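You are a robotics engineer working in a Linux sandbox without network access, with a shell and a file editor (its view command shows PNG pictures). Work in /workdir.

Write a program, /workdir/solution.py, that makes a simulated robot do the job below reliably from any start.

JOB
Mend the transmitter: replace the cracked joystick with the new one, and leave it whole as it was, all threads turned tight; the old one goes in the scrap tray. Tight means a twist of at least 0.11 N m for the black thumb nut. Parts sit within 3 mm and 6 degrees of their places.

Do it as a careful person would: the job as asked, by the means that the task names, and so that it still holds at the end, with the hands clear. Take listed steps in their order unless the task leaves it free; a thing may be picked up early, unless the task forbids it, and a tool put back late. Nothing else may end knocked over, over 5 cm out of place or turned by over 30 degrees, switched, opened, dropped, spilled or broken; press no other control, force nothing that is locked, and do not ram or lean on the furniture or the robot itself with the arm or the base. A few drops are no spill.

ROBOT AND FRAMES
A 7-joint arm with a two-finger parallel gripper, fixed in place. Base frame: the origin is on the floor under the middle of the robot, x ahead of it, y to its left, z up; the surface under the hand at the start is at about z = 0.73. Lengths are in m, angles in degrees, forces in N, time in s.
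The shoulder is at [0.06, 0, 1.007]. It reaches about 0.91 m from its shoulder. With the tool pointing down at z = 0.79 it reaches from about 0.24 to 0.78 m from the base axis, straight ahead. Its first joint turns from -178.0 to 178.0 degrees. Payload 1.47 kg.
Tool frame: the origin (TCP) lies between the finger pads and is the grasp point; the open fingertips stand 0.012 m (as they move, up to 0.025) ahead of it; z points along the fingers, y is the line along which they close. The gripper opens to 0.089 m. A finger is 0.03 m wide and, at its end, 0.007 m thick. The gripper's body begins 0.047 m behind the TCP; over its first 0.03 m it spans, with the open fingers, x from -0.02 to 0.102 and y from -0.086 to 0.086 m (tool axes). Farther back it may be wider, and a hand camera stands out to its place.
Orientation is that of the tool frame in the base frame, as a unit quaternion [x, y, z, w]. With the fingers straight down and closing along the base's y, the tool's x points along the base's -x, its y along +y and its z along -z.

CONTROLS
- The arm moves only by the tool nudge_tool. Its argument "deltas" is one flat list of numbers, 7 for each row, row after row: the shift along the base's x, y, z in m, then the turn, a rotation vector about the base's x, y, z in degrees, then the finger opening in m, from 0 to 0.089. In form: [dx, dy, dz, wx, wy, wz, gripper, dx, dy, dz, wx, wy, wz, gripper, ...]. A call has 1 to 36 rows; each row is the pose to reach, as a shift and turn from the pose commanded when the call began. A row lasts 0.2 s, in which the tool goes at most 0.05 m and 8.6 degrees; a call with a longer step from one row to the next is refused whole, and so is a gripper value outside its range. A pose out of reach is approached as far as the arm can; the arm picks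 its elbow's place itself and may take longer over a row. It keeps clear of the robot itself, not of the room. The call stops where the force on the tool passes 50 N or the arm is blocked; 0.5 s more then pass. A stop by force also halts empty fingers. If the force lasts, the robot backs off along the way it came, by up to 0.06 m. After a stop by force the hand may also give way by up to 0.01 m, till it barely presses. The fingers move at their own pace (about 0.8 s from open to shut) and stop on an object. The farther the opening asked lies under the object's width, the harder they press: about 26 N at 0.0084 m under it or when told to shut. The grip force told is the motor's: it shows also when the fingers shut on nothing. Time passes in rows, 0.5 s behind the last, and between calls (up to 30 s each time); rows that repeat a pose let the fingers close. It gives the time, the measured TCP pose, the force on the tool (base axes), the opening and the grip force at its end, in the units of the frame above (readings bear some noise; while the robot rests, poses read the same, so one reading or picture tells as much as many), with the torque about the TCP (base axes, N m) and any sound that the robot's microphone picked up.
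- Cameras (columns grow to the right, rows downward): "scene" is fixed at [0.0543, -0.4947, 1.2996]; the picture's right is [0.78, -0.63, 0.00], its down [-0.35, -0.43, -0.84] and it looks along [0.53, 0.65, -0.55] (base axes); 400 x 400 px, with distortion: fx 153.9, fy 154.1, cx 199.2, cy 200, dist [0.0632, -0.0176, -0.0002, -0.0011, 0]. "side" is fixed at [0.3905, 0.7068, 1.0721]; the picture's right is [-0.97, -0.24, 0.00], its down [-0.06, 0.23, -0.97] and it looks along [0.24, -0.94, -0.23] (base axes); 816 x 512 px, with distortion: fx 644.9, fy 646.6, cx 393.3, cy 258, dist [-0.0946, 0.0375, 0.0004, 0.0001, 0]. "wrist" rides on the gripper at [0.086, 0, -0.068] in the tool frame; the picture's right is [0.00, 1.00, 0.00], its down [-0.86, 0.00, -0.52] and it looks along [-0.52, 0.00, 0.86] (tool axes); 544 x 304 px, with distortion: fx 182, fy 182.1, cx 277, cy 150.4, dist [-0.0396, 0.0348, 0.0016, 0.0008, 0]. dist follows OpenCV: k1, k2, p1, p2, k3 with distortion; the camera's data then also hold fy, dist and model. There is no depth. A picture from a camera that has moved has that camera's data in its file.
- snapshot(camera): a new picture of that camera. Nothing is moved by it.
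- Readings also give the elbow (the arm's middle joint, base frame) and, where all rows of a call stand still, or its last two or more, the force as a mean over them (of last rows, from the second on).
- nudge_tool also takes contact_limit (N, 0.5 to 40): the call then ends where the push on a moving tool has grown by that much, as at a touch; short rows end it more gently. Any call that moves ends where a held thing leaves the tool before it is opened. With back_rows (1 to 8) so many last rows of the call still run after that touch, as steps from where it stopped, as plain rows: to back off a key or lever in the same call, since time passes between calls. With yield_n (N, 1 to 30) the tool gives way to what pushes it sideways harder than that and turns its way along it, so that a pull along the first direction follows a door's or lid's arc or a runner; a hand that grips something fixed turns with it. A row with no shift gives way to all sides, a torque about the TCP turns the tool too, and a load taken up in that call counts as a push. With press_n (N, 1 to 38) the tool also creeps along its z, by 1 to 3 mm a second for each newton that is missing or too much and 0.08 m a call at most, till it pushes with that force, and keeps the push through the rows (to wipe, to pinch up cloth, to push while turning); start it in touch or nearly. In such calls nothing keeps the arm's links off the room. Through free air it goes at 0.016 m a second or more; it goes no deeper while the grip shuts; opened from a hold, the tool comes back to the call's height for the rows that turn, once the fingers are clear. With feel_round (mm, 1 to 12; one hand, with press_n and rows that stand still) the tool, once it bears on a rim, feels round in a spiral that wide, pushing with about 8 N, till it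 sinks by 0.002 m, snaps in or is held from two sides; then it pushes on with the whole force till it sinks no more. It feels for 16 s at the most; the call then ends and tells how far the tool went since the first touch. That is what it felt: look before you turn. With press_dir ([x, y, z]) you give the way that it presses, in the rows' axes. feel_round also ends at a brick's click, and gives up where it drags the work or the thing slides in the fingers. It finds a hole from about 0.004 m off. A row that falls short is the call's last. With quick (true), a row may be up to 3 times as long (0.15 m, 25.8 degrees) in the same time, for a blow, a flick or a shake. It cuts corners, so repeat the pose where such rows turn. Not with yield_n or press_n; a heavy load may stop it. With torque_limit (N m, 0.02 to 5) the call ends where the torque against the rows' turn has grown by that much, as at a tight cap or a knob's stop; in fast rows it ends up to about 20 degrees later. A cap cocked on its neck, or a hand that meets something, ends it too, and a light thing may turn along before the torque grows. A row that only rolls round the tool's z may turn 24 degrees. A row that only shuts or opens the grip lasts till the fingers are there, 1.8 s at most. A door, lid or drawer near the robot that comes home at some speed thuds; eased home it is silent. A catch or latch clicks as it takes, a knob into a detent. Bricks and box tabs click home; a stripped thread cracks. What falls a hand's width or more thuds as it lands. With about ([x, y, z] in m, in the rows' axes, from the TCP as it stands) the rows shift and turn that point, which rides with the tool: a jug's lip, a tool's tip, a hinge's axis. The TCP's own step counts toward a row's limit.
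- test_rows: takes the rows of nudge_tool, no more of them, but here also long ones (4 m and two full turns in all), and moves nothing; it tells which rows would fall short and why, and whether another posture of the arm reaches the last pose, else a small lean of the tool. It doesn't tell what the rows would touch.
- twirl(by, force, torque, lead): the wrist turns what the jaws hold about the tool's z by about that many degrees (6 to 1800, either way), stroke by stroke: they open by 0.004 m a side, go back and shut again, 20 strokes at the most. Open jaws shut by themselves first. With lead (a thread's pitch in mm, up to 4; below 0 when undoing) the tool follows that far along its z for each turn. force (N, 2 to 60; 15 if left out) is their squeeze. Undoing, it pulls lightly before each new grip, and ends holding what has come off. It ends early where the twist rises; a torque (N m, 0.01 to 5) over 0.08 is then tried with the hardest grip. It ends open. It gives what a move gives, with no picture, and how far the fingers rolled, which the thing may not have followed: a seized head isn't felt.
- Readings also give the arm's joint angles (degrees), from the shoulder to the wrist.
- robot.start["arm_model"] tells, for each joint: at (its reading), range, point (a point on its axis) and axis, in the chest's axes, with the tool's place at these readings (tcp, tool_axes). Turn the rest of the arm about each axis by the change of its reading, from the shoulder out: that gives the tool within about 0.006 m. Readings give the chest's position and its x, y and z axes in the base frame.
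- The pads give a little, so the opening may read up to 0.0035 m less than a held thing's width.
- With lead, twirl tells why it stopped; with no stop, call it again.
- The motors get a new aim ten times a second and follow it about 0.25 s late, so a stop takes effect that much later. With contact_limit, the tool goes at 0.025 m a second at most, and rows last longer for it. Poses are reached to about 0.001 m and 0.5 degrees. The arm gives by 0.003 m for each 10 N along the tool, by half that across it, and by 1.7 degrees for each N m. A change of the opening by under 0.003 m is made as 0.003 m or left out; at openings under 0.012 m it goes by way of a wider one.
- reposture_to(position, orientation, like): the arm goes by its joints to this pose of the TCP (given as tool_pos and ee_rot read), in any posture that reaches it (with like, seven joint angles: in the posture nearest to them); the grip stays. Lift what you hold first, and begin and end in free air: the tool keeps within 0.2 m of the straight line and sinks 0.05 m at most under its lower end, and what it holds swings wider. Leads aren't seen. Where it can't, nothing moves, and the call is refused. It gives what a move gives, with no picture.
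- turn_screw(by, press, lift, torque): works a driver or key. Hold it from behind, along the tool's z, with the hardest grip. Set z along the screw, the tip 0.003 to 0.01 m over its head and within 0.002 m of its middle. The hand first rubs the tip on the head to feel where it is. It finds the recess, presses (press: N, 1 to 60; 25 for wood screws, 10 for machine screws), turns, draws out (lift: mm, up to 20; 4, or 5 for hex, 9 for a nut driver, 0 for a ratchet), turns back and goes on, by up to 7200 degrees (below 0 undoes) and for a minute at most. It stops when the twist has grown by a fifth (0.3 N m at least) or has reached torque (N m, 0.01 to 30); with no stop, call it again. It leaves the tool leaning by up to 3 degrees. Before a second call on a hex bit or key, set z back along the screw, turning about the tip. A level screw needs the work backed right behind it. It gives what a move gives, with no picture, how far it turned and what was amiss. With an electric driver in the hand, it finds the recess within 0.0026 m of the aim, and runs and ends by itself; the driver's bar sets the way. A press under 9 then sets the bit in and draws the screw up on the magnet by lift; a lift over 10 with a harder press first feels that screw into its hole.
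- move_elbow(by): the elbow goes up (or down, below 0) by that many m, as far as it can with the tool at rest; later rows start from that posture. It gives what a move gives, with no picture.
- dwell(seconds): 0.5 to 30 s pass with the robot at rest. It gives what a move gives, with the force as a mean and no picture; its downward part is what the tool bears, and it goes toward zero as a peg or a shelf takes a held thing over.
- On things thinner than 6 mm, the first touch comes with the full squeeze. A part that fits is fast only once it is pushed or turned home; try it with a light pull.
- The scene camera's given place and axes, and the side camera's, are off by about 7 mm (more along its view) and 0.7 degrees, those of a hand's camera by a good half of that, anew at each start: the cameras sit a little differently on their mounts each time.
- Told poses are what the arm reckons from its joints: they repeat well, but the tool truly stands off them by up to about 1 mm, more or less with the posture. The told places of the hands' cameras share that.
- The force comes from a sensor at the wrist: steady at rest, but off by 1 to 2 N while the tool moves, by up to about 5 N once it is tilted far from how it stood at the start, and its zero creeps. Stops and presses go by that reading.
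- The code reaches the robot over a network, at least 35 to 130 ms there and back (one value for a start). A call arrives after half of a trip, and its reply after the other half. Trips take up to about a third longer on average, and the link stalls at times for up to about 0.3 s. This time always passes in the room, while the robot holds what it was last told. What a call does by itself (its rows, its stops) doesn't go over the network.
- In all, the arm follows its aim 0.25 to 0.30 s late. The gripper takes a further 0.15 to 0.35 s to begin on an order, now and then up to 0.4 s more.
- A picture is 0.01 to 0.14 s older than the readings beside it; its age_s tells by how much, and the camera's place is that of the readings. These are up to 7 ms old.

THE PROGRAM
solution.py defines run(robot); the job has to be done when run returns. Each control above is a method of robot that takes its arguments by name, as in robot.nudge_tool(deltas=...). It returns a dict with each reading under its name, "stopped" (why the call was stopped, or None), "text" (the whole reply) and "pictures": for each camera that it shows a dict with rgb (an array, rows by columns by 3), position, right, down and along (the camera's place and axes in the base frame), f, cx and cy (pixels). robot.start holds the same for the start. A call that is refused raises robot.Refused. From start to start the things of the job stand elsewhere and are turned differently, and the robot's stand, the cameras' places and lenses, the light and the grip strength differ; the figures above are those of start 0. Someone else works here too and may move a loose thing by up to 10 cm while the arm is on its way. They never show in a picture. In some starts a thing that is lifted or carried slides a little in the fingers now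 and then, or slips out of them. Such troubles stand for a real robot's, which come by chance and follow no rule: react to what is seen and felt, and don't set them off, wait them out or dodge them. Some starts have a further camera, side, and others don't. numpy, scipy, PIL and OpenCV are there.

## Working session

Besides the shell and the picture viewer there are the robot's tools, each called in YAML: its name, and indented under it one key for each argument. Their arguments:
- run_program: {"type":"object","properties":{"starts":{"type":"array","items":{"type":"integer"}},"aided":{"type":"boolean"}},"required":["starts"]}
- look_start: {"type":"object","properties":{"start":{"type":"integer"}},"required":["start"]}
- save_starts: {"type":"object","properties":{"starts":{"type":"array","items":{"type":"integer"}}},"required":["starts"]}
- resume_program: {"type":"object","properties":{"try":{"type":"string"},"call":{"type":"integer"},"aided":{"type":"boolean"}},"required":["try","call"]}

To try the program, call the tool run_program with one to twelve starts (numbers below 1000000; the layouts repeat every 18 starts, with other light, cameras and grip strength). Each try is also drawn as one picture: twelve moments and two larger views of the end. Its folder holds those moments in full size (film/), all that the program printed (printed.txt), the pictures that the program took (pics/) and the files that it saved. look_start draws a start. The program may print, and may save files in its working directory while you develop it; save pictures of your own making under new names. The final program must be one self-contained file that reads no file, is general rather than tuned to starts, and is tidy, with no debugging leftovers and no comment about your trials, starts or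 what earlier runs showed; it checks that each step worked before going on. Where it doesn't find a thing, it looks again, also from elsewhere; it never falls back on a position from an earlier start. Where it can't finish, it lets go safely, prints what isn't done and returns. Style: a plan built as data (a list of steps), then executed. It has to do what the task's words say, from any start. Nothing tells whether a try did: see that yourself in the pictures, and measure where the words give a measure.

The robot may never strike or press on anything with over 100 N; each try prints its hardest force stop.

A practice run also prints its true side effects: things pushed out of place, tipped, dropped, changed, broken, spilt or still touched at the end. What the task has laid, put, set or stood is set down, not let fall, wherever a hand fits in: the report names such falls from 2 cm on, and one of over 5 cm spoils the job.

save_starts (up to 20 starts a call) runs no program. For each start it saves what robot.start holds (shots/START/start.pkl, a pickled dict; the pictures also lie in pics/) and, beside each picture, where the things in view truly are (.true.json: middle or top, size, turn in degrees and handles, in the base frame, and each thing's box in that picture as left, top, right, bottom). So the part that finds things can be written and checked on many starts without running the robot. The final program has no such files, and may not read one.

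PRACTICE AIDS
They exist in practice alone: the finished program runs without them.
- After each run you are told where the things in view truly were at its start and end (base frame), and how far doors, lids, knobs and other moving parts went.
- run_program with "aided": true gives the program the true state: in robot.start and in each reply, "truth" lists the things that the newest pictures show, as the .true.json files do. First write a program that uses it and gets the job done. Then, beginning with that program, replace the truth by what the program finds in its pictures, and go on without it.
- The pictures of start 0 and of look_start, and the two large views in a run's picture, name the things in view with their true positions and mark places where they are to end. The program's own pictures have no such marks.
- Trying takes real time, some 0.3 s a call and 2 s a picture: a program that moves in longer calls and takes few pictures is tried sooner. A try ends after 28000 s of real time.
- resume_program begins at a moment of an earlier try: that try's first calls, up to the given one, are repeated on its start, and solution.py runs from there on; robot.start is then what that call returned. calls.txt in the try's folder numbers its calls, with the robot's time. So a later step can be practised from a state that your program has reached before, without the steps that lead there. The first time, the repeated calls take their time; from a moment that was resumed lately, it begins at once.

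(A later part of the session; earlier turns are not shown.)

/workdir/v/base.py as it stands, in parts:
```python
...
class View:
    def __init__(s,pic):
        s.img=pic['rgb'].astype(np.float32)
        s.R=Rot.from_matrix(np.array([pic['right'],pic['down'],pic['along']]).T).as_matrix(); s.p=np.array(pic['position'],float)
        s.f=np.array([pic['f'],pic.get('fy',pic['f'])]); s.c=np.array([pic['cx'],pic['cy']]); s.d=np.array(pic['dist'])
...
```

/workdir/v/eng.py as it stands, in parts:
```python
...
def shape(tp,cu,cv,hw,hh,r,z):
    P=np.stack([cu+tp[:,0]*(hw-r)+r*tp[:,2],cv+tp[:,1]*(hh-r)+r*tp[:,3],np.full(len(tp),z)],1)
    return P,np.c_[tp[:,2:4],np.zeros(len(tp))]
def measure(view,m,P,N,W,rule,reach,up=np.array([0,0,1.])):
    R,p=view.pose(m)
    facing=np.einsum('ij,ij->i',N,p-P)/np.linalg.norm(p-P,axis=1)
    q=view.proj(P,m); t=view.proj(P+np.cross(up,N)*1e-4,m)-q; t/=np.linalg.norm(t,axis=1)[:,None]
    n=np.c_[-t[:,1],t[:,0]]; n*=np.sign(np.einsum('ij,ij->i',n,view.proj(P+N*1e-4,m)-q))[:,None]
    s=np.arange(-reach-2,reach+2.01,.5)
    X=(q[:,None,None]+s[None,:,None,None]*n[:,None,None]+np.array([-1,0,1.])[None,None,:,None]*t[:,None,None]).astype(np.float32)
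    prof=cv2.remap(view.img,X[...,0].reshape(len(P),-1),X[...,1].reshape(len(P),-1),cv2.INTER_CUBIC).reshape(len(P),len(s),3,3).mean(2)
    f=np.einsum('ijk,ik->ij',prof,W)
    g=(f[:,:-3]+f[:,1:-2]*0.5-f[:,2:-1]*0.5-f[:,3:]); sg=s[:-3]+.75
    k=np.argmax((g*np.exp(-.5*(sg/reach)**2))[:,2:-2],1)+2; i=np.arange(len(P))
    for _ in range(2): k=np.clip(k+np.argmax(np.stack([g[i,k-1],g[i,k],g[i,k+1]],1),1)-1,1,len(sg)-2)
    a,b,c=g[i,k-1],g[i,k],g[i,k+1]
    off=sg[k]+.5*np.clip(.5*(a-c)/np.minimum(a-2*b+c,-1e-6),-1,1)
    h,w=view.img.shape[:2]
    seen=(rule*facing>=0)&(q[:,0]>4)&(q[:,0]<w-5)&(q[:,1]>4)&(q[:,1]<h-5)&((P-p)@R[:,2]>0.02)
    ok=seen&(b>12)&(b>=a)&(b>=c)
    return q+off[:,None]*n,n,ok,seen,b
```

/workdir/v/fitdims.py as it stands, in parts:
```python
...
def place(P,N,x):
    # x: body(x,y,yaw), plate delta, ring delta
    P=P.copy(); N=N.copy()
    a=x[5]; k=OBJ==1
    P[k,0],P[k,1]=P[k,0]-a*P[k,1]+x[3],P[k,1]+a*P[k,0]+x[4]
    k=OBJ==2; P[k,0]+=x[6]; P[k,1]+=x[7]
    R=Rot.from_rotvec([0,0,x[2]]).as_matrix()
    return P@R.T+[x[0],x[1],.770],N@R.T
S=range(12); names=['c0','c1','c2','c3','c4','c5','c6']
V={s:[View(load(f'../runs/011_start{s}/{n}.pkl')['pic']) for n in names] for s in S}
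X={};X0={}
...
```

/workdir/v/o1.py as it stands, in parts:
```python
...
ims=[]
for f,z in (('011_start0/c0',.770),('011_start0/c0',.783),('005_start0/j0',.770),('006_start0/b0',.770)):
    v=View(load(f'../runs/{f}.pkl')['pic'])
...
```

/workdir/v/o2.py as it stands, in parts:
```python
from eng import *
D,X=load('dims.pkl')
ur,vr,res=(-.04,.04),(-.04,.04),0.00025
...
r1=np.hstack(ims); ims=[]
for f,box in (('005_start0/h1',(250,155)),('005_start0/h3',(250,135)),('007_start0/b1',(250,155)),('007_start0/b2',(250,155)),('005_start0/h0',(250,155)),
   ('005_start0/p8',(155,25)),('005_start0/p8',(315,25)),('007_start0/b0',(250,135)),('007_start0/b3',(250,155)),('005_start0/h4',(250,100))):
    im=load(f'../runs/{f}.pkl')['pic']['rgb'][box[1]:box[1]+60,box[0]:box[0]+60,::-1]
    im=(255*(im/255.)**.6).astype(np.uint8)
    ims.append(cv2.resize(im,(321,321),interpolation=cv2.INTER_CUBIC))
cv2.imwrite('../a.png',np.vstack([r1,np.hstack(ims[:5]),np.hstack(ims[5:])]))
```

View /workdir/a.png

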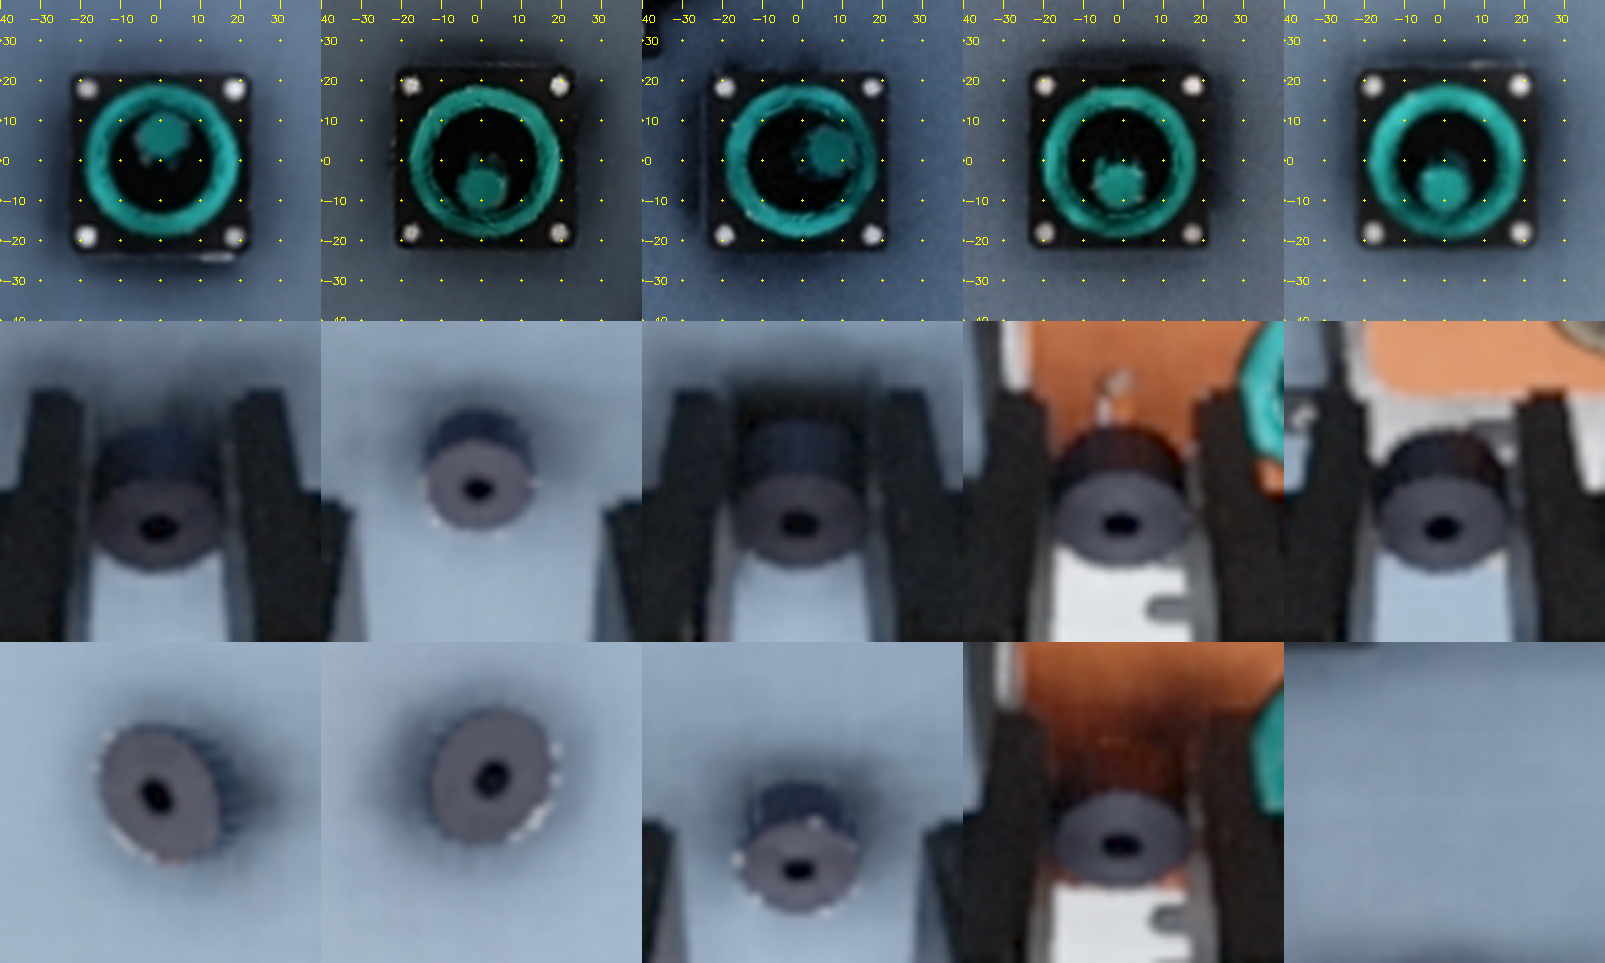

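```bash
mkdir -p /workdir/src && cd /workdir && cat > src/a_vision.py <<'E'
"""Mend a transmitter: swap its cracked joystick for the new one.

All things are found with the wrist camera, by fitting their outlines to the edges in its
pictures. Poses are 4 x 4 matrices in the base frame; lengths are in m, angles in degrees.
"""
import math
from collections import namedtuple

import cv2
import numpy as np
from scipy.spatial.transform import Rotation

# ---------------------------------------------------------------- dimensions

TABLE_GUESS = 0.73          # refined by touch
SHOULDER = np.array([0.06, 0.0, 1.007])
WRIST_TO_TCP = 0.247
WRIST_REACH = 0.705         # from the shoulder, with the elbow still bent a little
CAMERA_AT = (0.0865, 0.0, -0.0678)
CAMERA_PITCH = 31.16

# The transmitter's frame lies on its top face, midway between the studs; x runs to the right
# stud and y to the antenna. The frame of a loose part lies in the middle of its underside.
CASE_HEIGHT = 0.040
STUD_X, STUD_HEIGHT = 0.075, 0.024
POCKET_X, POCKET_DEPTH = 0.038, 0.016
PLATE_THICKNESS = 0.013
NUT_HEIGHT = 0.013
THREAD_PITCH = 0.8          # mm
LEFT, RIGHT = -1, 1


class Trouble(Exception):
    """A step went wrong."""


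# ---------------------------------------------------------------- poses

def frame(position=(0, 0, 0), turn=(0, 0, 0)):
    """The pose with this position and rotation vector."""
    pose = np.eye(4)
    pose[:3, :3] = Rotation.from_rotvec(turn, degrees=True).as_matrix()
    pose[:3, 3] = position
    return pose


def flat(x=0.0, y=0.0, z=0.0, yaw=0.0):
    return frame((x, y, z), (0, 0, yaw))


def pointing_down(position, yaw, lean=0.0):
    """A tool pose with the camera's side toward yaw, and the fingers swung that way by lean."""
    return frame(position, (0, 0, yaw)) @ frame(turn=(180, 0, 0)) @ frame(turn=(0, lean, 0))


def raised(pose, by):
    return flat(z=by) @ pose


def at_height(pose, z):
    return raised(pose, z - pose[2, 3])


def inverse(pose):
    return np.linalg.inv(pose)


def carried(pose, points):
    return np.asarray(points) @ pose[:3, :3].T + pose[:3, 3]


def turn_of(pose):
    return Rotation.from_matrix(pose[:3, :3]).as_rotvec(degrees=True)


def yaw_of(pose):
    return math.degrees(math.atan2(pose[1, 0], pose[0, 0]))


def tilt_of(pose):
    return math.degrees(math.acos(min(1.0, abs(pose[2, 2]))))


def mismatch(a, b):
    """The distance and the angle between two poses."""
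    step = inverse(a) @ b
    return np.linalg.norm(step[:3, 3]), np.linalg.norm(turn_of(step))


def wrapped(angle, period=360.0):
    return (angle + period / 2) % period - period / 2


def heading(angle):
    return np.array([math.cos(math.radians(angle)), math.sin(math.radians(angle)), 0.0])


def azimuth(point):
    return math.degrees(math.atan2(point[1] - SHOULDER[1], point[0] - SHOULDER[0]))


def fingertip(gap):
    """How far the fingertips stand ahead of the TCP; they swing on links as the jaws open."""
    return math.sqrt(0.055 ** 2 - (gap / 2 - 0.0089) ** 2) - 0.030


# ---------------------------------------------------------------- outlines

# Colour weights that fall across an edge, from its inside to its outside.
LIGHT = np.array([1.0, 1.0, 1.0]) / 3
ORANGE = np.array([1.0, 0.0, -1.0])
TEAL = np.array([-1.0, 1.0, 0.0])
RED = np.array([1.0, -1.0, 0.0])
# Where an edge shows: on the side toward the camera, on the side away from it, or all round.
NEAR, FAR, ROUND = 1, -1, 0

Outline = namedtuple("Outline", "points normals tangents colours sides")


def loop(centre, half, radius, colour, side=ROUND, step=0.003):
    """Samples along a level rectangle with rounded corners."""
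    core, rows = np.array(half) - radius, []
    for quarter in range(4):
        normal, along = heading(90 * quarter)[:2], heading(90 * quarter + 90)[:2]
        count = int(2 * core[1 - quarter % 2] / step)
        for i in range(count):
            rows.append([*(normal + along * (2 * i + 1 - count) / count) * core, *normal])
        count = math.ceil(radius * math.pi / 2 / step)
        for i in range(count):
            rows.append([*(normal + along) * core, *heading(90 * (quarter + (i + 0.5) / count))[:2]])
    rows, level = np.array(rows), np.zeros(len(rows))
    normals = np.c_[rows[:, 2:], level]
    points = np.c_[rows[:, :2], level] + radius * normals + centre
    return Outline(points, normals, np.cross([0, 0, 1], normals),
                   np.tile(colour, (len(rows), 1)), level + side)


def circle(centre, radius, colour, side=ROUND, step=0.003):
    return loop(centre, (radius, radius), radius, colour, side, step)


def joined(*outlines):
    return Outline(*(np.concatenate(column) for column in zip(*outlines)))


CASE = joined(
    loop((0, -0.0568, 0), (0.0376, 0.0187), 0, -LIGHT),
    loop((0, -0.0568, 0.0006), (0.0332, 0.0147), 0, LIGHT),
    *(loop((x, y, 0), (0.0098, 0.00435), 0.00435, -LIGHT)
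      for x in (-0.05985, 0.05985) for y in (-0.0478, -0.0628)),
    loop((0, -0.0219, -0.00115), (0.09265, 0.0677), 0.0167, LIGHT, FAR, 0.005))
PLATE = joined(
    loop((0, 0, 0.0121), (0.0879, 0.0284), 0.0088, ORANGE, FAR),
    *(circle((x, 0, 0.0129), 0.0192, -ORANGE, FAR) for x in (-POCKET_X, POCKET_X)))
CASE_AND_PLATE = joined(CASE, PLATE)
LOOSE_PLATE = joined(
    PLATE, loop((0, 0, 0.001), (0.0879, 0.0284), 0.0088, ORANGE, NEAR, 0.006),
    *(circle((x, 0, 0.0129), 0.003, -ORANGE, step=0.001) for x in (-STUD_X, STUD_X)))
NUT = joined(
    circle((0, 0, 0.0127), 0.0088, -LIGHT, FAR, 0.0015),
    circle((0, 0, NUT_HEIGHT), 0.0027, -3 * LIGHT, step=0.001))
TRAY = joined(
    loop((0, 0, 0.024), (0.065, 0.055), 0, RED, FAR, 0.005),
    loop((0, 0, 0), (0.065, 0.055), 0, RED, NEAR, 0.005))


def joystick_outline(colour):
    return joined(
        circle((0, 0, 0.0282), 0.0130, -colour, step=0.002),
        circle((0, 0, 0.0275), 0.0187, colour, step=0.003),
        circle((0, 0, 0.0555), 0.0050, colour, FAR, 0.002),
        *(circle((x, y, 0.0265), 0.0022, LIGHT, step=0.001)
          for x in (-0.0185, 0.0185) for y in (-0.0185, 0.0185)))


# ---------------------------------------------------------------- pictures

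Fit = namedtuple("Fit", "pose score mount")

CAMERA_IN_TOOL = frame(CAMERA_AT, (0, -CAMERA_PITCH, 0)) @ flat(yaw=90)


class View:
    """A picture of the wrist camera; mount is the camera's offset from its told place."""

    def __init__(self, picture, gap, mount):
        self.rgb = np.asarray(picture["rgb"], np.float32)
        self.told = np.eye(4)
        axes = np.array([picture["right"], picture["down"], picture["along"]]).T
        self.told[:3, :3] = Rotation.from_matrix(axes).as_matrix()
        self.told[:3, 3] = picture["position"]
        self.tool = self.told @ inverse(CAMERA_IN_TOOL)
        self.mount = mount
        self.focal = np.array([picture["f"], picture.get("fy", picture["f"])])
        self.centre = np.array([picture["cx"], picture["cy"]])
        self.distortion = picture.get("dist", (0, 0, 0, 0, 0))
        self.clear = self._clear_of_hand(gap)

    def project(self, points, mount=None):
        """The pixels of points; those behind or far beside the camera come out off the picture."""
        local = carried(inverse(self.told @ (self.mount if mount is None else mount)), points)
        depth = np.maximum(local[..., 2], 1e-3)
        x, y = (np.clip(local[..., i] / depth, -3, 3) for i in (0, 1))
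        k1, k2, p1, p2, k3 = self.distortion
        r2 = x * x + y * y
        gain = 1 + r2 * (k1 + r2 * (k2 + r2 * k3))
        bent = np.stack([x * gain + 2 * p1 * x * y + p2 * (r2 + 2 * x * x),
                         y * gain + 2 * p2 * x * y + p1 * (r2 + 2 * y * y)], -1)
        return np.where(local[..., 2:] > 1e-3, bent * self.focal + self.centre, -1e3)

    def _clear_of_hand(self, gap):
        inner, tip = gap / 2 - 0.0005, fingertip(gap) + 0.0005
        pad = [(inner, tip), (inner + 0.009, tip), (inner, tip - 0.045), (inner + 0.016, tip - 0.03)]
        links = [(inner, tip - 0.045), (inner + 0.022, tip - 0.027), (0.066, -0.045), (0.01, -0.05)]
        palm = [(0, -0.044), (0.086, -0.044), (0, -0.055), (0.086, -0.055)]
        clear = np.zeros(self.rgb.shape[:2], np.uint8)
        clear[3:-3, 3:-3] = 1
        for side in (-1, 1):
            for section, front in ((pad, 0.0155), (links, 0.019), (palm, 0.025)):
                corners = [(x, side * y, z) for y, z in section for x in (-0.0155, front)]
                pixels = self.project(carried(self.tool, corners)).round().astype(np.int32)
                cv2.fillConvexPoly(clear, cv2.convexHull(pixels), 0)
        return cv2.erode(clear, np.ones((3, 3), np.uint8))

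    @staticmethod
    def _sample(image, pixels, how):
        grid = np.clip(pixels, -1e3, 1e4).astype(np.float32).reshape(len(pixels), -1, 2)
        return cv2.remap(image, grid, None, how).reshape(pixels.shape[:-1] + image.shape[2:])

    def colours(self, points):
        """The colours at points, and which of the points are in sight."""
        pixels = self.project(points)
        return (self._sample(self.rgb, pixels, cv2.INTER_LINEAR),
                self._sample(self.clear, pixels, cv2.INTER_NEAREST) > 0)

    def edges(self, outline, pose, mount, reach):
        """Seeks each sample's edge within reach pixels.

        Gives the samples in sight, their edges' pixels and normals, and which edges are real.
        """
        points, normals = carried(pose, outline.points), outline.normals @ pose[:3, :3].T
        pixels = self.project(points, mount)
        facing = np.sum(normals * (self.told[:3, 3] - points), 1)
        seen = (outline.sides * facing >= 0) & (self._sample(self.clear, pixels, cv2.INTER_NEAREST) > 0)
        if not seen.any():
            return outline.points[seen], pixels[seen], pixels[seen], seen[seen]
        points, normals, pixels = points[seen], normals[seen], pixels[seen]
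        along = self.project(points + 1e-4 * outline.tangents[seen] @ pose[:3, :3].T, mount) - pixels
        along /= np.linalg.norm(along, axis=1, keepdims=True) + 1e-12
        across = along[:, ::-1] * (-1, 1)
        outward = self.project(points + 1e-4 * normals, mount) - pixels
        across *= np.sign(np.sum(across * outward, 1, keepdims=True))

        steps = np.arange(-reach - 2, reach + 2.1, 0.5)
        middle = pixels[:, None] + steps[:, None] * across[:, None]
        strip = sum(self._sample(self.rgb, middle + k * along[:, None], cv2.INTER_CUBIC)
                    for k in (-0.8, 0, 0.8)) / 3
        value = np.einsum("ijk,ik->ij", strip, outline.colours[seen])
        fall = value[:, :-3] + 0.5 * (value[:, 1:-2] - value[:, 2:-1]) - value[:, 3:]
        steps = steps[1:-2] + 0.25
        peaks = (fall[:, 1:-1] >= fall[:, :-2]) & (fall[:, 1:-1] > fall[:, 2:]) & (fall[:, 1:-1] > 12)
        merit = peaks * fall[:, 1:-1] * np.exp(-0.5 * (steps[1:-1] / reach) ** 2)
        best, row = np.argmax(merit, 1), np.arange(len(merit))
        before, peak, after = (fall[row, best + k] for k in range(3))
        offset = steps[best + 1] + 0.25 * (before - after) / np.minimum(before - 2 * peak + after, -1e-6)
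        return outline.points[seen], pixels + offset[:, None] * across, across, peaks[row, best]


def fit(views, outline, guess, slack, reaches=(5, 3, 2, 2), mount_slack=None):
    """Fits an outline's pose, and with mount_slack the camera's mount too.

    slack holds the likely errors of the guess: shifts along its axes, then turns about them.
    The score is the share of the samples in sight that lie on an edge.
    """
    scale = np.array([*slack, *(mount_slack or ())], float)

    def unpack(x):
        x, mount = x * scale, views[0].mount
        return guess @ frame(x[:3], x[3:6]), mount @ frame(x[6:9], x[9:]) if mount_slack else mount

    def errors(x, found):
        pose, mount = unpack(x)
        return np.concatenate([np.sum((view.project(carried(pose, points), mount) - pixels) * across, 1)[real]
                               for view, (points, pixels, across, real) in zip(views, found)])

    x = np.zeros(len(scale))
    for reach in reaches:
        found = [view.edges(outline, *unpack(x), reach) for view in views]
        in_sight = sum(len(points) for points, *_ in found)
        if in_sight < 0.2 * len(outline.points):
            return Fit(guess, 0.0, views[0].mount)
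        for _ in range(3):
            error = errors(x, found)
            slopes = np.stack([errors(x + step, found) - error for step in 1e-3 * np.eye(len(x))], 1) / 1e-3
            weight = 1 / (1 + (error / (0.1 * reach ** 2)) ** 2) / (0.25 * reach) ** 2
            x -= np.linalg.solve(slopes.T @ (slopes * weight[:, None]) + np.eye(len(x)),
                                 slopes.T @ (error * weight) + x)
    pose, mount = unpack(x)
    return Fit(pose, np.sum(np.abs(errors(x, found)) < 0.8) / in_sight, mount)


def best_of(fits):
    return max(fits, key=lambda found: found.score, default=Fit(None, 0.0, None))


# ---------------------------------------------------------------- blobs of colour

def hue_mask(low, high, saturation):
    def mask(rgb):
        hsv = cv2.cvtColor(rgb / 255, cv2.COLOR_RGB2HSV)
        return ((hsv[..., 0] - low) % 360 < (high - low) % 360) & (hsv[..., 1] > saturation) & (hsv[..., 2] > 0.12)
    return mask


is_orange = hue_mask(9, 36, 0.55)
is_red = hue_mask(335, 9, 0.4)
is_teal = hue_mask(155, 192, 0.5)
is_tan = hue_mask(12, 60, 0.15)


def grid_of(pose, half, cell):
    """Points that cover a rectangle round a pose."""
    x, y = np.meshgrid(*(np.arange(-size, size + cell / 2, cell) for size in half))
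    return carried(pose, np.stack([x, y, 0 * x], -1))


def blobs(view, mask_of, z, length, width):
    """The poses of the patches of a colour at height z, with their length and width in these ranges."""
    drop = view.told[2, 3] - z
    cell = drop / 250
    points = grid_of(flat(*view.told[:2, 3], z), (1.5 * drop, 1.5 * drop), cell)
    rgb, seen = view.colours(points)
    mask = cv2.morphologyEx((mask_of(rgb) & seen).astype(np.uint8), cv2.MORPH_CLOSE, np.ones((3, 3), np.uint8))
    poses = []
    for contour in cv2.findContours(mask, cv2.RETR_EXTERNAL, cv2.CHAIN_APPROX_SIMPLE)[0]:
        centre, size, angle = cv2.minAreaRect(contour)
        if length[0] < max(size) * cell < length[1] and width[0] < min(size) * cell < width[1]:
            poses.append(flat(*points[0, 0, :2] + cell * np.array(centre), z, angle + 90 * (size[0] < size[1])))
    return poses
E
cat > v/t1.py <<'E'
import sys,pickle; sys.path.insert(0,'../src')
from a_vision import *
def load(f): return pickle.load(open(f,'rb'))
D,X=load('dims.pkl')
def mnt(s): return frame(X[s][8:11],np.degrees(X[s][11:14]))
def V(f,s=0,m=None):
    d=load(f'../runs/{f}.pkl'); v=View(d['pic'],d['gap'],mnt(s) if m is None else m); v.d=d; return v
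def draw(v,items,sc=2,mask=True):
    im=np.clip(v.rgb,0,255).astype(np.uint8)[...,::-1].copy()
    im=(255*(im/255.)**.7).astype(np.uint8)
    if mask:
        e=cv2.morphologyEx(v.clear,cv2.MORPH_GRADIENT,np.ones((2,2),np.uint8))>0; im[e]=(255,0,255)
    im=cv2.resize(im,None,fx=sc,fy=sc,interpolation=cv2.INTER_CUBIC)
    for o,pose in items:
        P,px,n,real=v.edges(o,pose,v.mount,2); q=v.project(carried(pose,P)); r=np.sum((q-px)*n,1)
        for a,e,k in zip(q,r,real): cv2.circle(im,tuple(np.round((a+.5)*sc-.5).astype(int)),1 if sc>1.5 else 0,(0,255,0) if abs(e)<.8 and k else (0,0,255),-1)
    return im
def tile(ims,cols):
    ims=ims+[ims[0]*0]*(-len(ims)%cols)
    return np.vstack([np.hstack(ims[i:i+cols]) for i in range(0,len(ims),cols)])
np.set_printoptions(precision=2,suppress=True,linewidth=200)
def six(p): return np.r_[p[:3,3]*1e3,turn_of(p)]
if __name__=='__main__':
    ims=[draw(V(f,s),[],1) for f,s in (('002_start0/g0',0),('002_start0/g20',0),('002_start0/g40',0),('002_start0/g60',0),('011_start0/c4',0),('011_start3/c4',3),('011_start6/c4',6),('005_start0/h1',0),('006_start0/b8',0))]
    cv2.imwrite('../a.png',tile(ims,3))
    v=V('011_start0/c4'); print(v.tool[:3,3]*1e3,v.d['pos'],Rotation.from_matrix(v.tool[:3,:3]).as_quat(),v.d['rot'])
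    import time
    for names in (['c1','c4','c5'],['c1','c2','c4','c5','c6'],['c2','c4','c6'],['c1','c2','c3','c4','c5','c6']):
        E=[];t0=time.time()
        for s in range(12):
            vs=[V(f'011_start{s}/{n}',s,np.eye(4)) for n in names]
            g=flat(X[s][0]+.004,X[s][1]-.003,.770,math.degrees(X[s][2])+1.5)
            f=fit(vs,CASE_AND_PLATE,g,(.01,.01,1e-5,.1,.1,5),(12,9,6,4,3,2,2),(.005,)*3+(.5,)*3)
            # error of a point 5 cm under the TCP
            P=carried(inverse(CAMERA_IN_TOOL),[0,0,.06]); e=CAMERA_IN_TOOL[:3,:3]@(carried(f.mount@inverse(mnt(s)),P)-P)
            E.append(np.r_[e*1e3,(f.pose[:2,3]-X[s][:2])*1e3,yaw_of(f.pose)-math.degrees(X[s][2]),f.score])
        E=np.array(E); print(names,'mean',E.mean(0),'max',np.abs(E).max(0),E[:,-1].min(),time.time()-t0)
E
cd v && python t1.py
```

```text
[592.05  -9.86 860.71] [0.5918, -0.0095, 0.8606] [ 1. -0.  0.  0.] [1.0, -0.002, 0.001, 0.0]
['c1', 'c4', 'c5'] mean [-0.02  0.05  0.03 -0.04  0.07  0.12  0.94] max [0.27 0.52 0.25 0.29 0.47 1.61 0.95] 0.9328813559322033 1.203704595565796
['c1', 'c2', 'c4', 'c5', 'c6'] mean [ 0.04 -0.09  0.03 -0.04 -0.02 -0.22  0.93] max [0.16 0.51 0.16 0.33 0.32 1.78 0.94] 0.8929600658707287 1.9850077629089355
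['c2', 'c4', 'c6'] mean [ 0.05 -0.09  0.06 -0.04 -0.01 -0.3   0.93] max [0.25 0.52 0.23 0.39 0.35 1.86 0.93] 0.8790560471976401 1.1638944149017334
['c1', 'c2', 'c3', 'c4', 'c5', 'c6'] mean [ 0.03 -0.06  0.03 -0.02  0.01 -0.14  0.93] max [0.11 0.36 0.19 0.19 0.17 1.22 0.94] 0.8986013986013986 2.327242374420166
```

View /workdir/a.png

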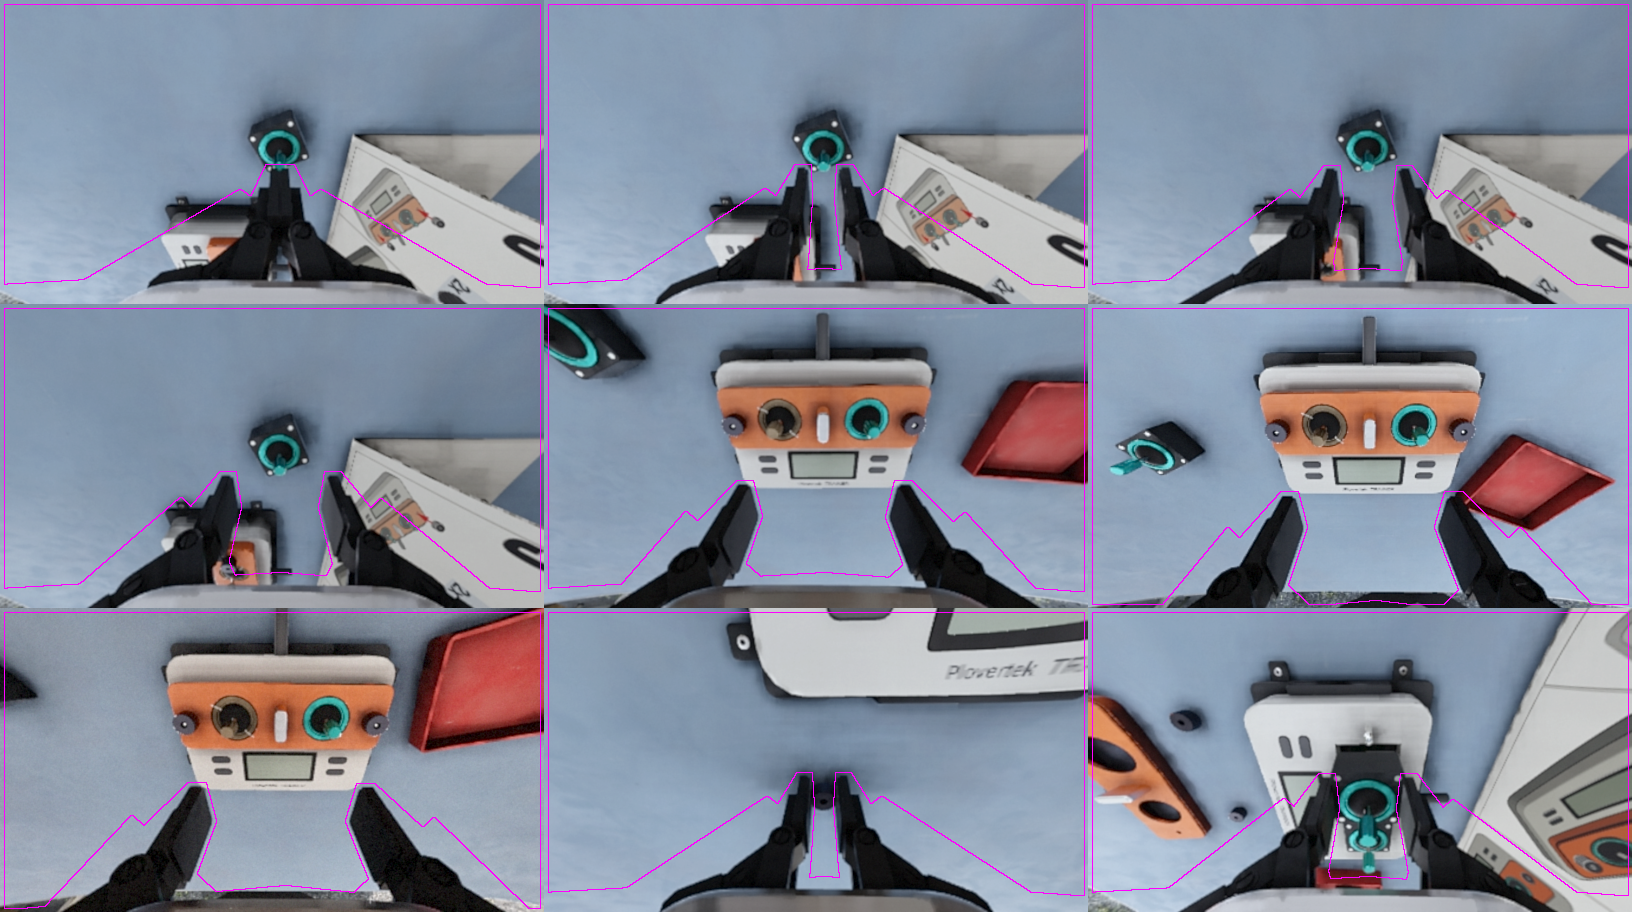

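```bash
cd /workdir && python - <<'E'
import re
s=open('src/a_vision.py').read()
a=s.index('        inner, tip = gap / 2 - 0.0005'); b=s.index('    @staticmethod')
s=s[:a]+'''        inner, tip = gap / 2, fingertip(gap) + 0.0005
        pad = [(inner, tip), (inner + 0.008, tip), (inner, tip - 0.04), (inner + 0.012, tip - 0.04)]
        links = [(inner, tip - 0.045), (inner + 0.018, tip - 0.036), (0.056, -0.047), (0.01, -0.05)]
        palm = [(0, -0.046), (0.07, -0.046), (0, -0.055), (0.07, -0.055)]
        clear = np.zeros(self.rgb.shape[:2], np.uint8)
        clear[3:-3, 3:-3] = 1
        for side in (-1, 1):
            for section, front in ((pad, 0.0155), (links, 0.0155), (palm, 0.022)):
                corners = [(x, side * y, z) for y, z in section for x in (-0.0155, front)]
                pixels = self.project(carried(self.tool, corners)).round().astype(np.int32)
                cv2.fillConvexPoly(clear, cv2.convexHull(pixels), 0)
        return clear

'''+s[b:]
open('src/a_vision.py','w').write(s)
E
cd v && cat > t2.py <<'E'
from t1 import *
NEW=joystick_outline(TEAL)
ims=[]
for s in range(12):
    T=load(f'../runs/011_start{s}/T.pkl'); t=T['new joystick']; tr=T['scrap tray']; pl=T['orange face plate']
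    out=[]
    for n in ('s0','s1'):
        v=V(f'011_start{s}/{n}',s,np.eye(4))
        c=blobs(v,is_orange,.783,(.14,.22),(.04,.085))
        fs=[fit([v],CASE_AND_PLATE,at_height(p,.77)@flat(yaw=k),(.005,.005,.004,.3,.3,3),(4,3,2,2)) for p in c for k in (0,180)]
        out.append([round(f.score,2) for f in fs]); f=best_of(fs)
        if f.pose is not None: out.append((f.pose[:2,3]-pl['centre'][:2])*1e3)
        v=V(f'011_start{s}/{n}',s)
        c=blobs(v,is_teal,.758,(.025,.075),(.02,.055))
        out.append(['%.2f@%d'%(best_of([fit([v],NEW,at_height(p,.73)@flat(yaw=k),(.005,.005,1e-4,.1,.1,15),(4,3,2,2)) for k in (0,30,60)]).score,1e3*np.linalg.norm(p[:2,3]-t['centre'][:2])) for p in c])
        c=blobs(v,is_red,.745,(.11,.19),(.09,.16))
        fs=[best_of([fit([v],TRAY,at_height(p,.73)@flat(yaw=k),(.008,.008,1e-4,.1,.1,5),(6,4,3,2)) for k in (0,90)]) for p in c]
        out.append(['T%.2f@%d'%(f.score,1e3*np.linalg.norm(f.pose[:2,3]-tr['centre'][:2])) for f in fs])
    print(s,*out)
    out=[]
    for n in ('j0','j1'):
        v=V(f'011_start{s}/{n}',s)
        f=fit([v],NEW,flat(t['centre'][0]+.002,t['centre'][1]-.001,.73,t['yaw']+8),(.005,.005,.003,3,3,15))
        out+=[six(inverse(flat(*t['centre'][:2],.73,t['yaw']))@f.pose),round(f.score,2)]
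    print('     ',*out)
    if s<6:
        q=v.project(f.pose[:3,3]+[0,0,.03]); ims.append(draw(v,[(NEW,f.pose)],4)[int(q[1]*4)-160:int(q[1]*4)+160,int(q[0]*4)-160:int(q[0]*4)+160])
def crop(v,o,p,h=.01):
    q=v.project(p[:3,3]+[0,0,h]); return draw(v,[(o,p)],4)[int(q[1]*4)-160:int(q[1]*4)+160,int(q[0]*4)-160:int(q[0]*4)+160]
for n in ('006_start0/b5','006_start0/b8','006_start0/b9'):
    v=V(n); g=v.tool@frame((0,0,.0407),(180,0,0)); f=fit([v],NEW,g,(.004,.001,.004,2,8,2)); print(n,six(inverse(g)@f.pose),f.score); ims.append(crop(v,NEW,f.pose,.03))
OLD=joystick_outline(LIGHT*2)
for n in ('006_start0/a2','006_start0/a4'):
    v=V(n); g=v.tool@frame((0,0,.0407),(180,0,0)); f=fit([v],OLD,g,(.004,.001,.004,2,8,2)); print(n,six(inverse(g)@f.pose),f.score); ims.append(crop(v,OLD,f.pose,.03))
for n in ('005_start0/h0','005_start0/h1','007_start0/b1','007_start0/b2'):
    v=V(n); g=v.tool@frame((0,0,.028),(180,0,0)); f=fit([v],NUT,g,(.003,.0005,.003,1,5,.01)); print(n,six(inverse(g)@f.pose),f.score,[ (t['centre'],t['tilt']) for t in (v.d['truth'] or []) if 'nut' in t['name']],f.pose[:3,3]*1e3); ims.append(crop(v,NUT,f.pose))
for n in ('005_start0/h3','005_start0/p8','007_start0/b0'):
    v=V(n)
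    for t in v.d['truth']:
        if 'nut' in t['name'] and t['centre'][2]<.75:
            g=flat(*t['centre'][:2],.73); f=fit([v],NUT,g@flat(.002,.001),(.004,.004,1e-4,.1,.1,.01)); print(n,six(inverse(g)@f.pose),f.score)
            if len(ims)<18: ims.append(crop(v,NUT,f.pose))
for n in ('005_start0/p4','007_start0/a2','005_start0/p5'):
    v=V(n); g=v.tool@frame((0,0,.0405),(180,0,0))@flat(yaw=-90); f=fit([v],LOOSE_PLATE,g,(.001,.004,.004,8,2,2)); print(n,six(inverse(g)@f.pose),f.score)
v=V('005_start0/p8'); c=blobs(v,is_orange,.743,(.14,.22),(.04,.085)); f=fit([v],LOOSE_PLATE,at_height(c[0],.73),(.005,.005,.001,.3,.3,3)); print(six(f.pose),f.score,[t for t in v.d['truth'] if 'plate' in t['name']])
cv2.imwrite('../a.png',tile(ims,6))
E
time python t2.py
```

```text
0 [np.float64(0.34), np.float64(0.95)] [ 2.58 -3.58] ['0.78@1', '0.57@239'] ['T0.91@1'] [np.float64(0.33), np.float64(0.94)] [ 4.54 -1.05] ['0.81@2', '0.57@259'] ['T0.82@1']
      [ 0.53 -0.5  -1.02 -0.78  0.04  0.02] 1.0 [ 0.39  0.48 -0.81  1.79 -0.57 -0.23] 0.96
1 [np.float64(0.35), np.float64(0.93)] [4.89 1.12] ['0.93@6', '0.54@351'] ['T0.93@2'] [np.float64(0.35), np.float64(0.94)] [2.42 4.71] ['0.92@1', '0.60@371'] ['T0.98@2']
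      [ 1.25  2.1  -0.9  -0.04 -0.86  0.23] 1.0 [-0.33  2.31 -1.15  1.31  1.23  0.18] 0.96
2 [np.float64(0.35), np.float64(0.95)] [-2.46 -4.36] ['0.90@7', '0.58@215'] ['T0.81@0'] [np.float64(0.34), np.float64(0.94)] [ 1.47 -3.26] ['1.00@8', '0.59@234'] ['T0.95@1']
      [ 0.66  1.02 -0.15  1.07 -0.18  0.13] 1.0 [ 0.93 -0.73 -0.79 -1.85  0.09  0.08] 0.94
3 [np.float64(0.32), np.float64(0.94)] [-3.47  0.1 ] ['0.82@8', '0.60@268'] ['T1.00@2'] [np.float64(0.33), np.float64(0.95)] [-2.58 -2.9 ] ['0.98@0', '0.59@290'] ['T0.93@0']
      [-0.43  0.63 -0.69  0.74  0.28  0.2 ] 1.0 [ 0.41 -1.55 -2.29 -1.54 -0.55  0.39] 0.95
4 [np.float64(0.37), np.float64(0.95)] [ 3.22 -0.5 ] ['0.69@4', '0.60@340'] ['T0.95@1'] [np.float64(0.39), np.float64(0.95)] [6.   4.96] ['0.95@2', '0.62@359'] ['T0.97@2']
      [ 0.23 -1.22 -2.12 -0.08  0.83  0.65] 1.0 [ 1.45  0.36 -1.17  0.31 -1.41  0.47] 0.97
5 [np.float64(0.34), np.float64(0.95)] [2.5  4.69] ['0.94@1', '0.62@220'] ['T0.84@2'] [np.float64(0.34), np.float64(0.94)] [0.57 6.25] ['0.99@1', '0.59@236'] ['T0.96@2']
      [-1.26 -0.59 -1.2  -0.43  0.59  0.19] 1.0 [ 0.2   0.06 -1.16  0.44 -1.95 -0.07] 0.92
6 [np.float64(0.33), np.float64(0.92)] [ 0.59 -9.  ] ['0.75@7', '0.54@307'] ['T0.89@1'] [np.float64(0.33), np.float64(0.94)] [ 3.91 -4.45] ['0.87@0', '0.64@327'] ['T0.75@0']
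      [-0.38  0.71 -1.08  0.76  0.15 -0.04] 0.99 [-1.12 -0.95 -0.58 -2.14 -0.   -0.12] 0.94
7 [np.float64(0.33), np.float64(0.95)] [-0.81  3.51] ['0.89@2', '0.63@222'] ['T1.00@0'] [np.float64(0.33), np.float64(0.94)] [-0.96  2.63] ['0.87@1', '0.58@243'] ['T1.00@1']
      [-0.2  -0.13 -1.1   0.58 -0.14  0.04] 1.0 [-1.12 -1.05 -0.87 -1.55  1.3   0.09] 0.94
8 [np.float64(0.37), np.float64(0.92)] [ 2.42 -1.63] ['0.88@5', '0.56@215'] ['T0.93@1'] [np.float64(0.36), np.float64(0.92)] [2.25 1.71] ['0.89@0', '0.58@238'] ['T0.96@0']
      [ 0.06  0.66 -1.57  0.6  -0.21 -0.09] 1.0 [ 0.29 -1.03 -1.11 -1.94  0.51 -0.31] 0.96Traceback (most recent call last):
  File "/workdir/v/t2.py", line 5, in <module>
    T=load(f'../runs/011_start{s}/T.pkl'); t=T['new joystick']; tr=T['scrap tray']; pl=T['orange face plate']
                                                                   ~^^^^^^^^^^^^^^
KeyError: 'scrap tray'

real	0m4.540s
user	0m4.476s
sys	0m0.507s
```

View /workdir/a.png

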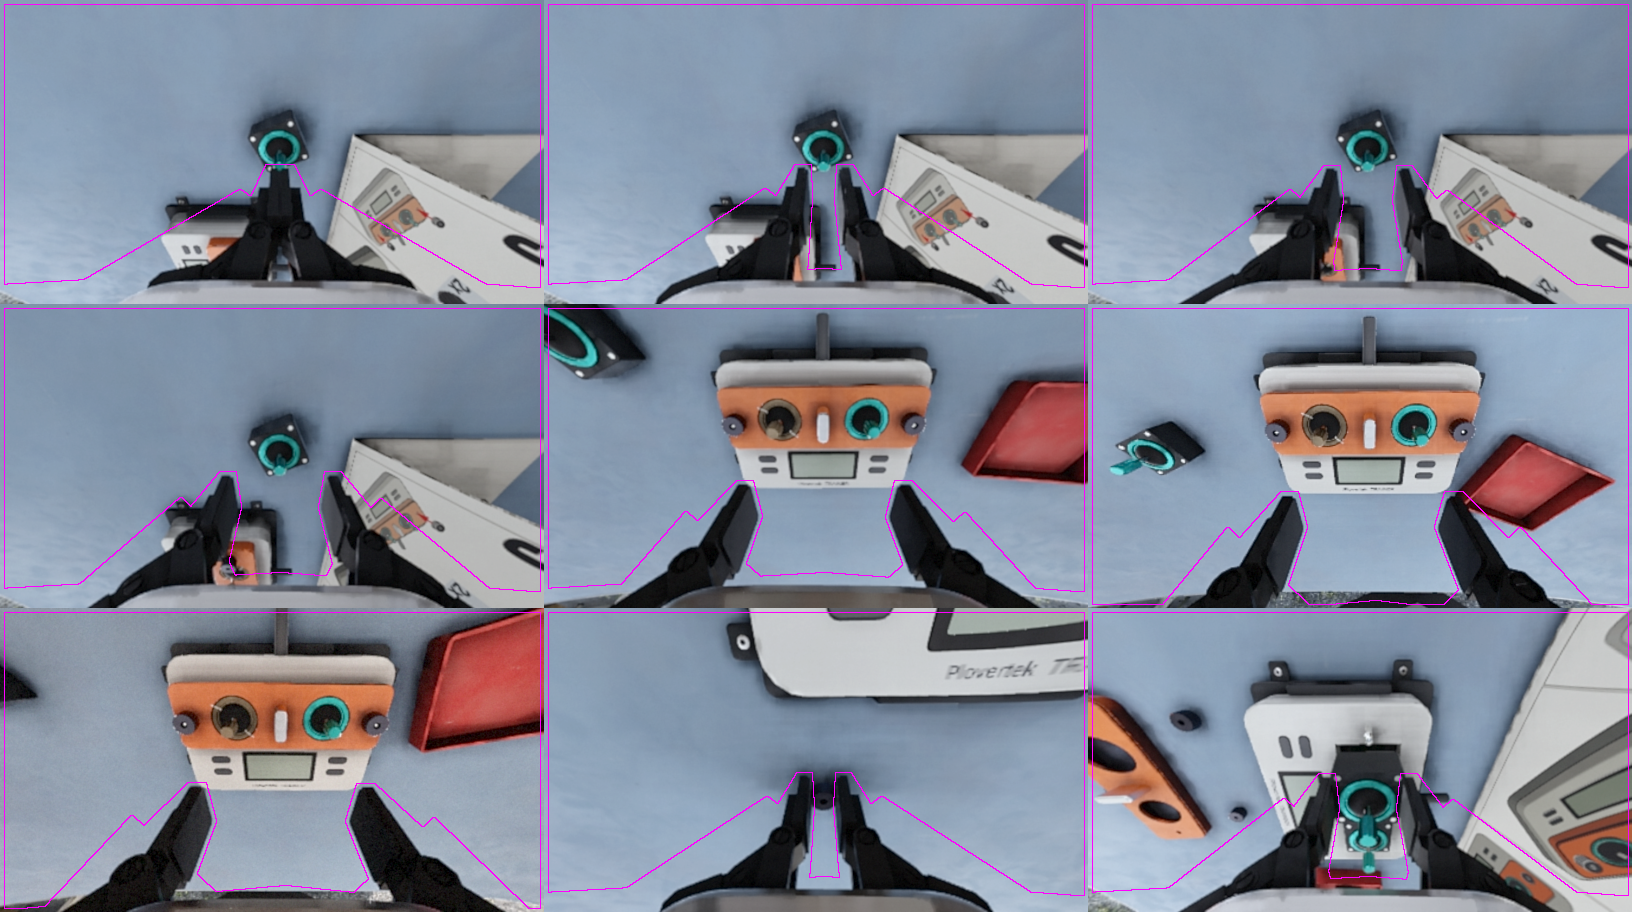

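```bash
cd /workdir/v && cat > t3.py <<'E'
from t1 import *
from scipy.optimize import least_squares
def mk(d):
    return joined(circle((0,0,d[0]),.0130,-TEAL,step=.002),circle((0,0,d[1]),.0187,TEAL),circle((0,0,d[2]),.005,TEAL,FAR,.002),
      *(circle((x*d[4],y*d[4],d[3]),.0022,LIGHT,step=.001) for x in(-1,1) for y in(-1,1)))
d0=np.array([.0282,.0275,.0555,.0265,.0185,0,0,0,0])
o=mk(d0); n=[len(circle((0,0,0),r,TEAL,step=s).points) for r,s in((.013,.002),(.0187,.003),(.005,.002),(.0022,.001))]; gid=np.r_[[0]*n[0],[1]*n[1],[2]*n[2],[3]*(4*n[3])]
def pts(d): return mk(d).points+o.normals*d[5:][gid][:,None]
data=[]
for s in range(12):
    t=load(f'../runs/011_start{s}/T.pkl')['new joystick']
    for nme in ('j0','j1','c0','c4'):
        v=V(f'011_start{s}/{nme}',s); f=fit([v],o,flat(*t['centre'][:2],.73,t['yaw']),(.005,.005,1e-5,.01,.01,15))
        if f.score>.7: data.append((v,f.pose))
for nme,(x,y,z,yaw) in (('005_start0/j0',(.622,-.048,.754,0)),('005_start0/j1',(.622,-.048,.754,0)),('006_start0/b0',(.622,-.048,.754,0)),('006_start0/b1',(.622,-.048,.754,0)),('006_start0/c1',(.622,.028,.754,0)),('006_start0/b3',(.68,.195,.73,114)),('006_start0/b4',(.68,.195,.73,114)),('002_start0/g60',(.68,.195,.73,114))):
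    v=V(nme); f=fit([v],o,flat(x,y,z,yaw),(.005,.005,1e-5,.01,.01,15)); print(nme,f.score)
    if f.score>.6: data.append((v,f.pose))
print(len(data))
E=[]
for v,p in data:
    P,px,nn,real=v.edges(o,p,v.mount,2); idx=[np.argmin(np.linalg.norm(o.points-a,axis=1)) for a in P]; E.append((np.array(idx)[real],px[real],nn[real]))
def res(x):
    P=pts(x[:9]*1e-3); out=[]
    for k,((v,p),(i,px,nn)) in enumerate(zip(data,E)):
        e=x[9+3*k:12+3*k]; out.append(np.sum((v.project(carried(p@flat(e[0]*1e-3,e[1]*1e-3,0,e[2]),P[i]))-px)*nn,1))
    return np.concatenate(out)
r=least_squares(res,np.r_[d0*1e3,np.zeros(3*len(data))],loss='cauchy',f_scale=.3,max_nfev=15)
print(r.x[:9],np.median(np.abs(r.fun)))
E
python t3.py
```

```text
005_start0/j0 0.7884615384615384
005_start0/j1 0.9038461538461539
006_start0/b0 0.9038461538461539
006_start0/b1 0.7371794871794872
006_start0/c1 0.8782051282051282
006_start0/b3 0.8012820512820513
006_start0/b4 0.717948717948718
002_start0/g60 0.8910256410256411
50
[28.75 28.8  55.61 26.35 18.38 -0.05 -0.13 -0.54 -0.15] 0.14311569760633366
```

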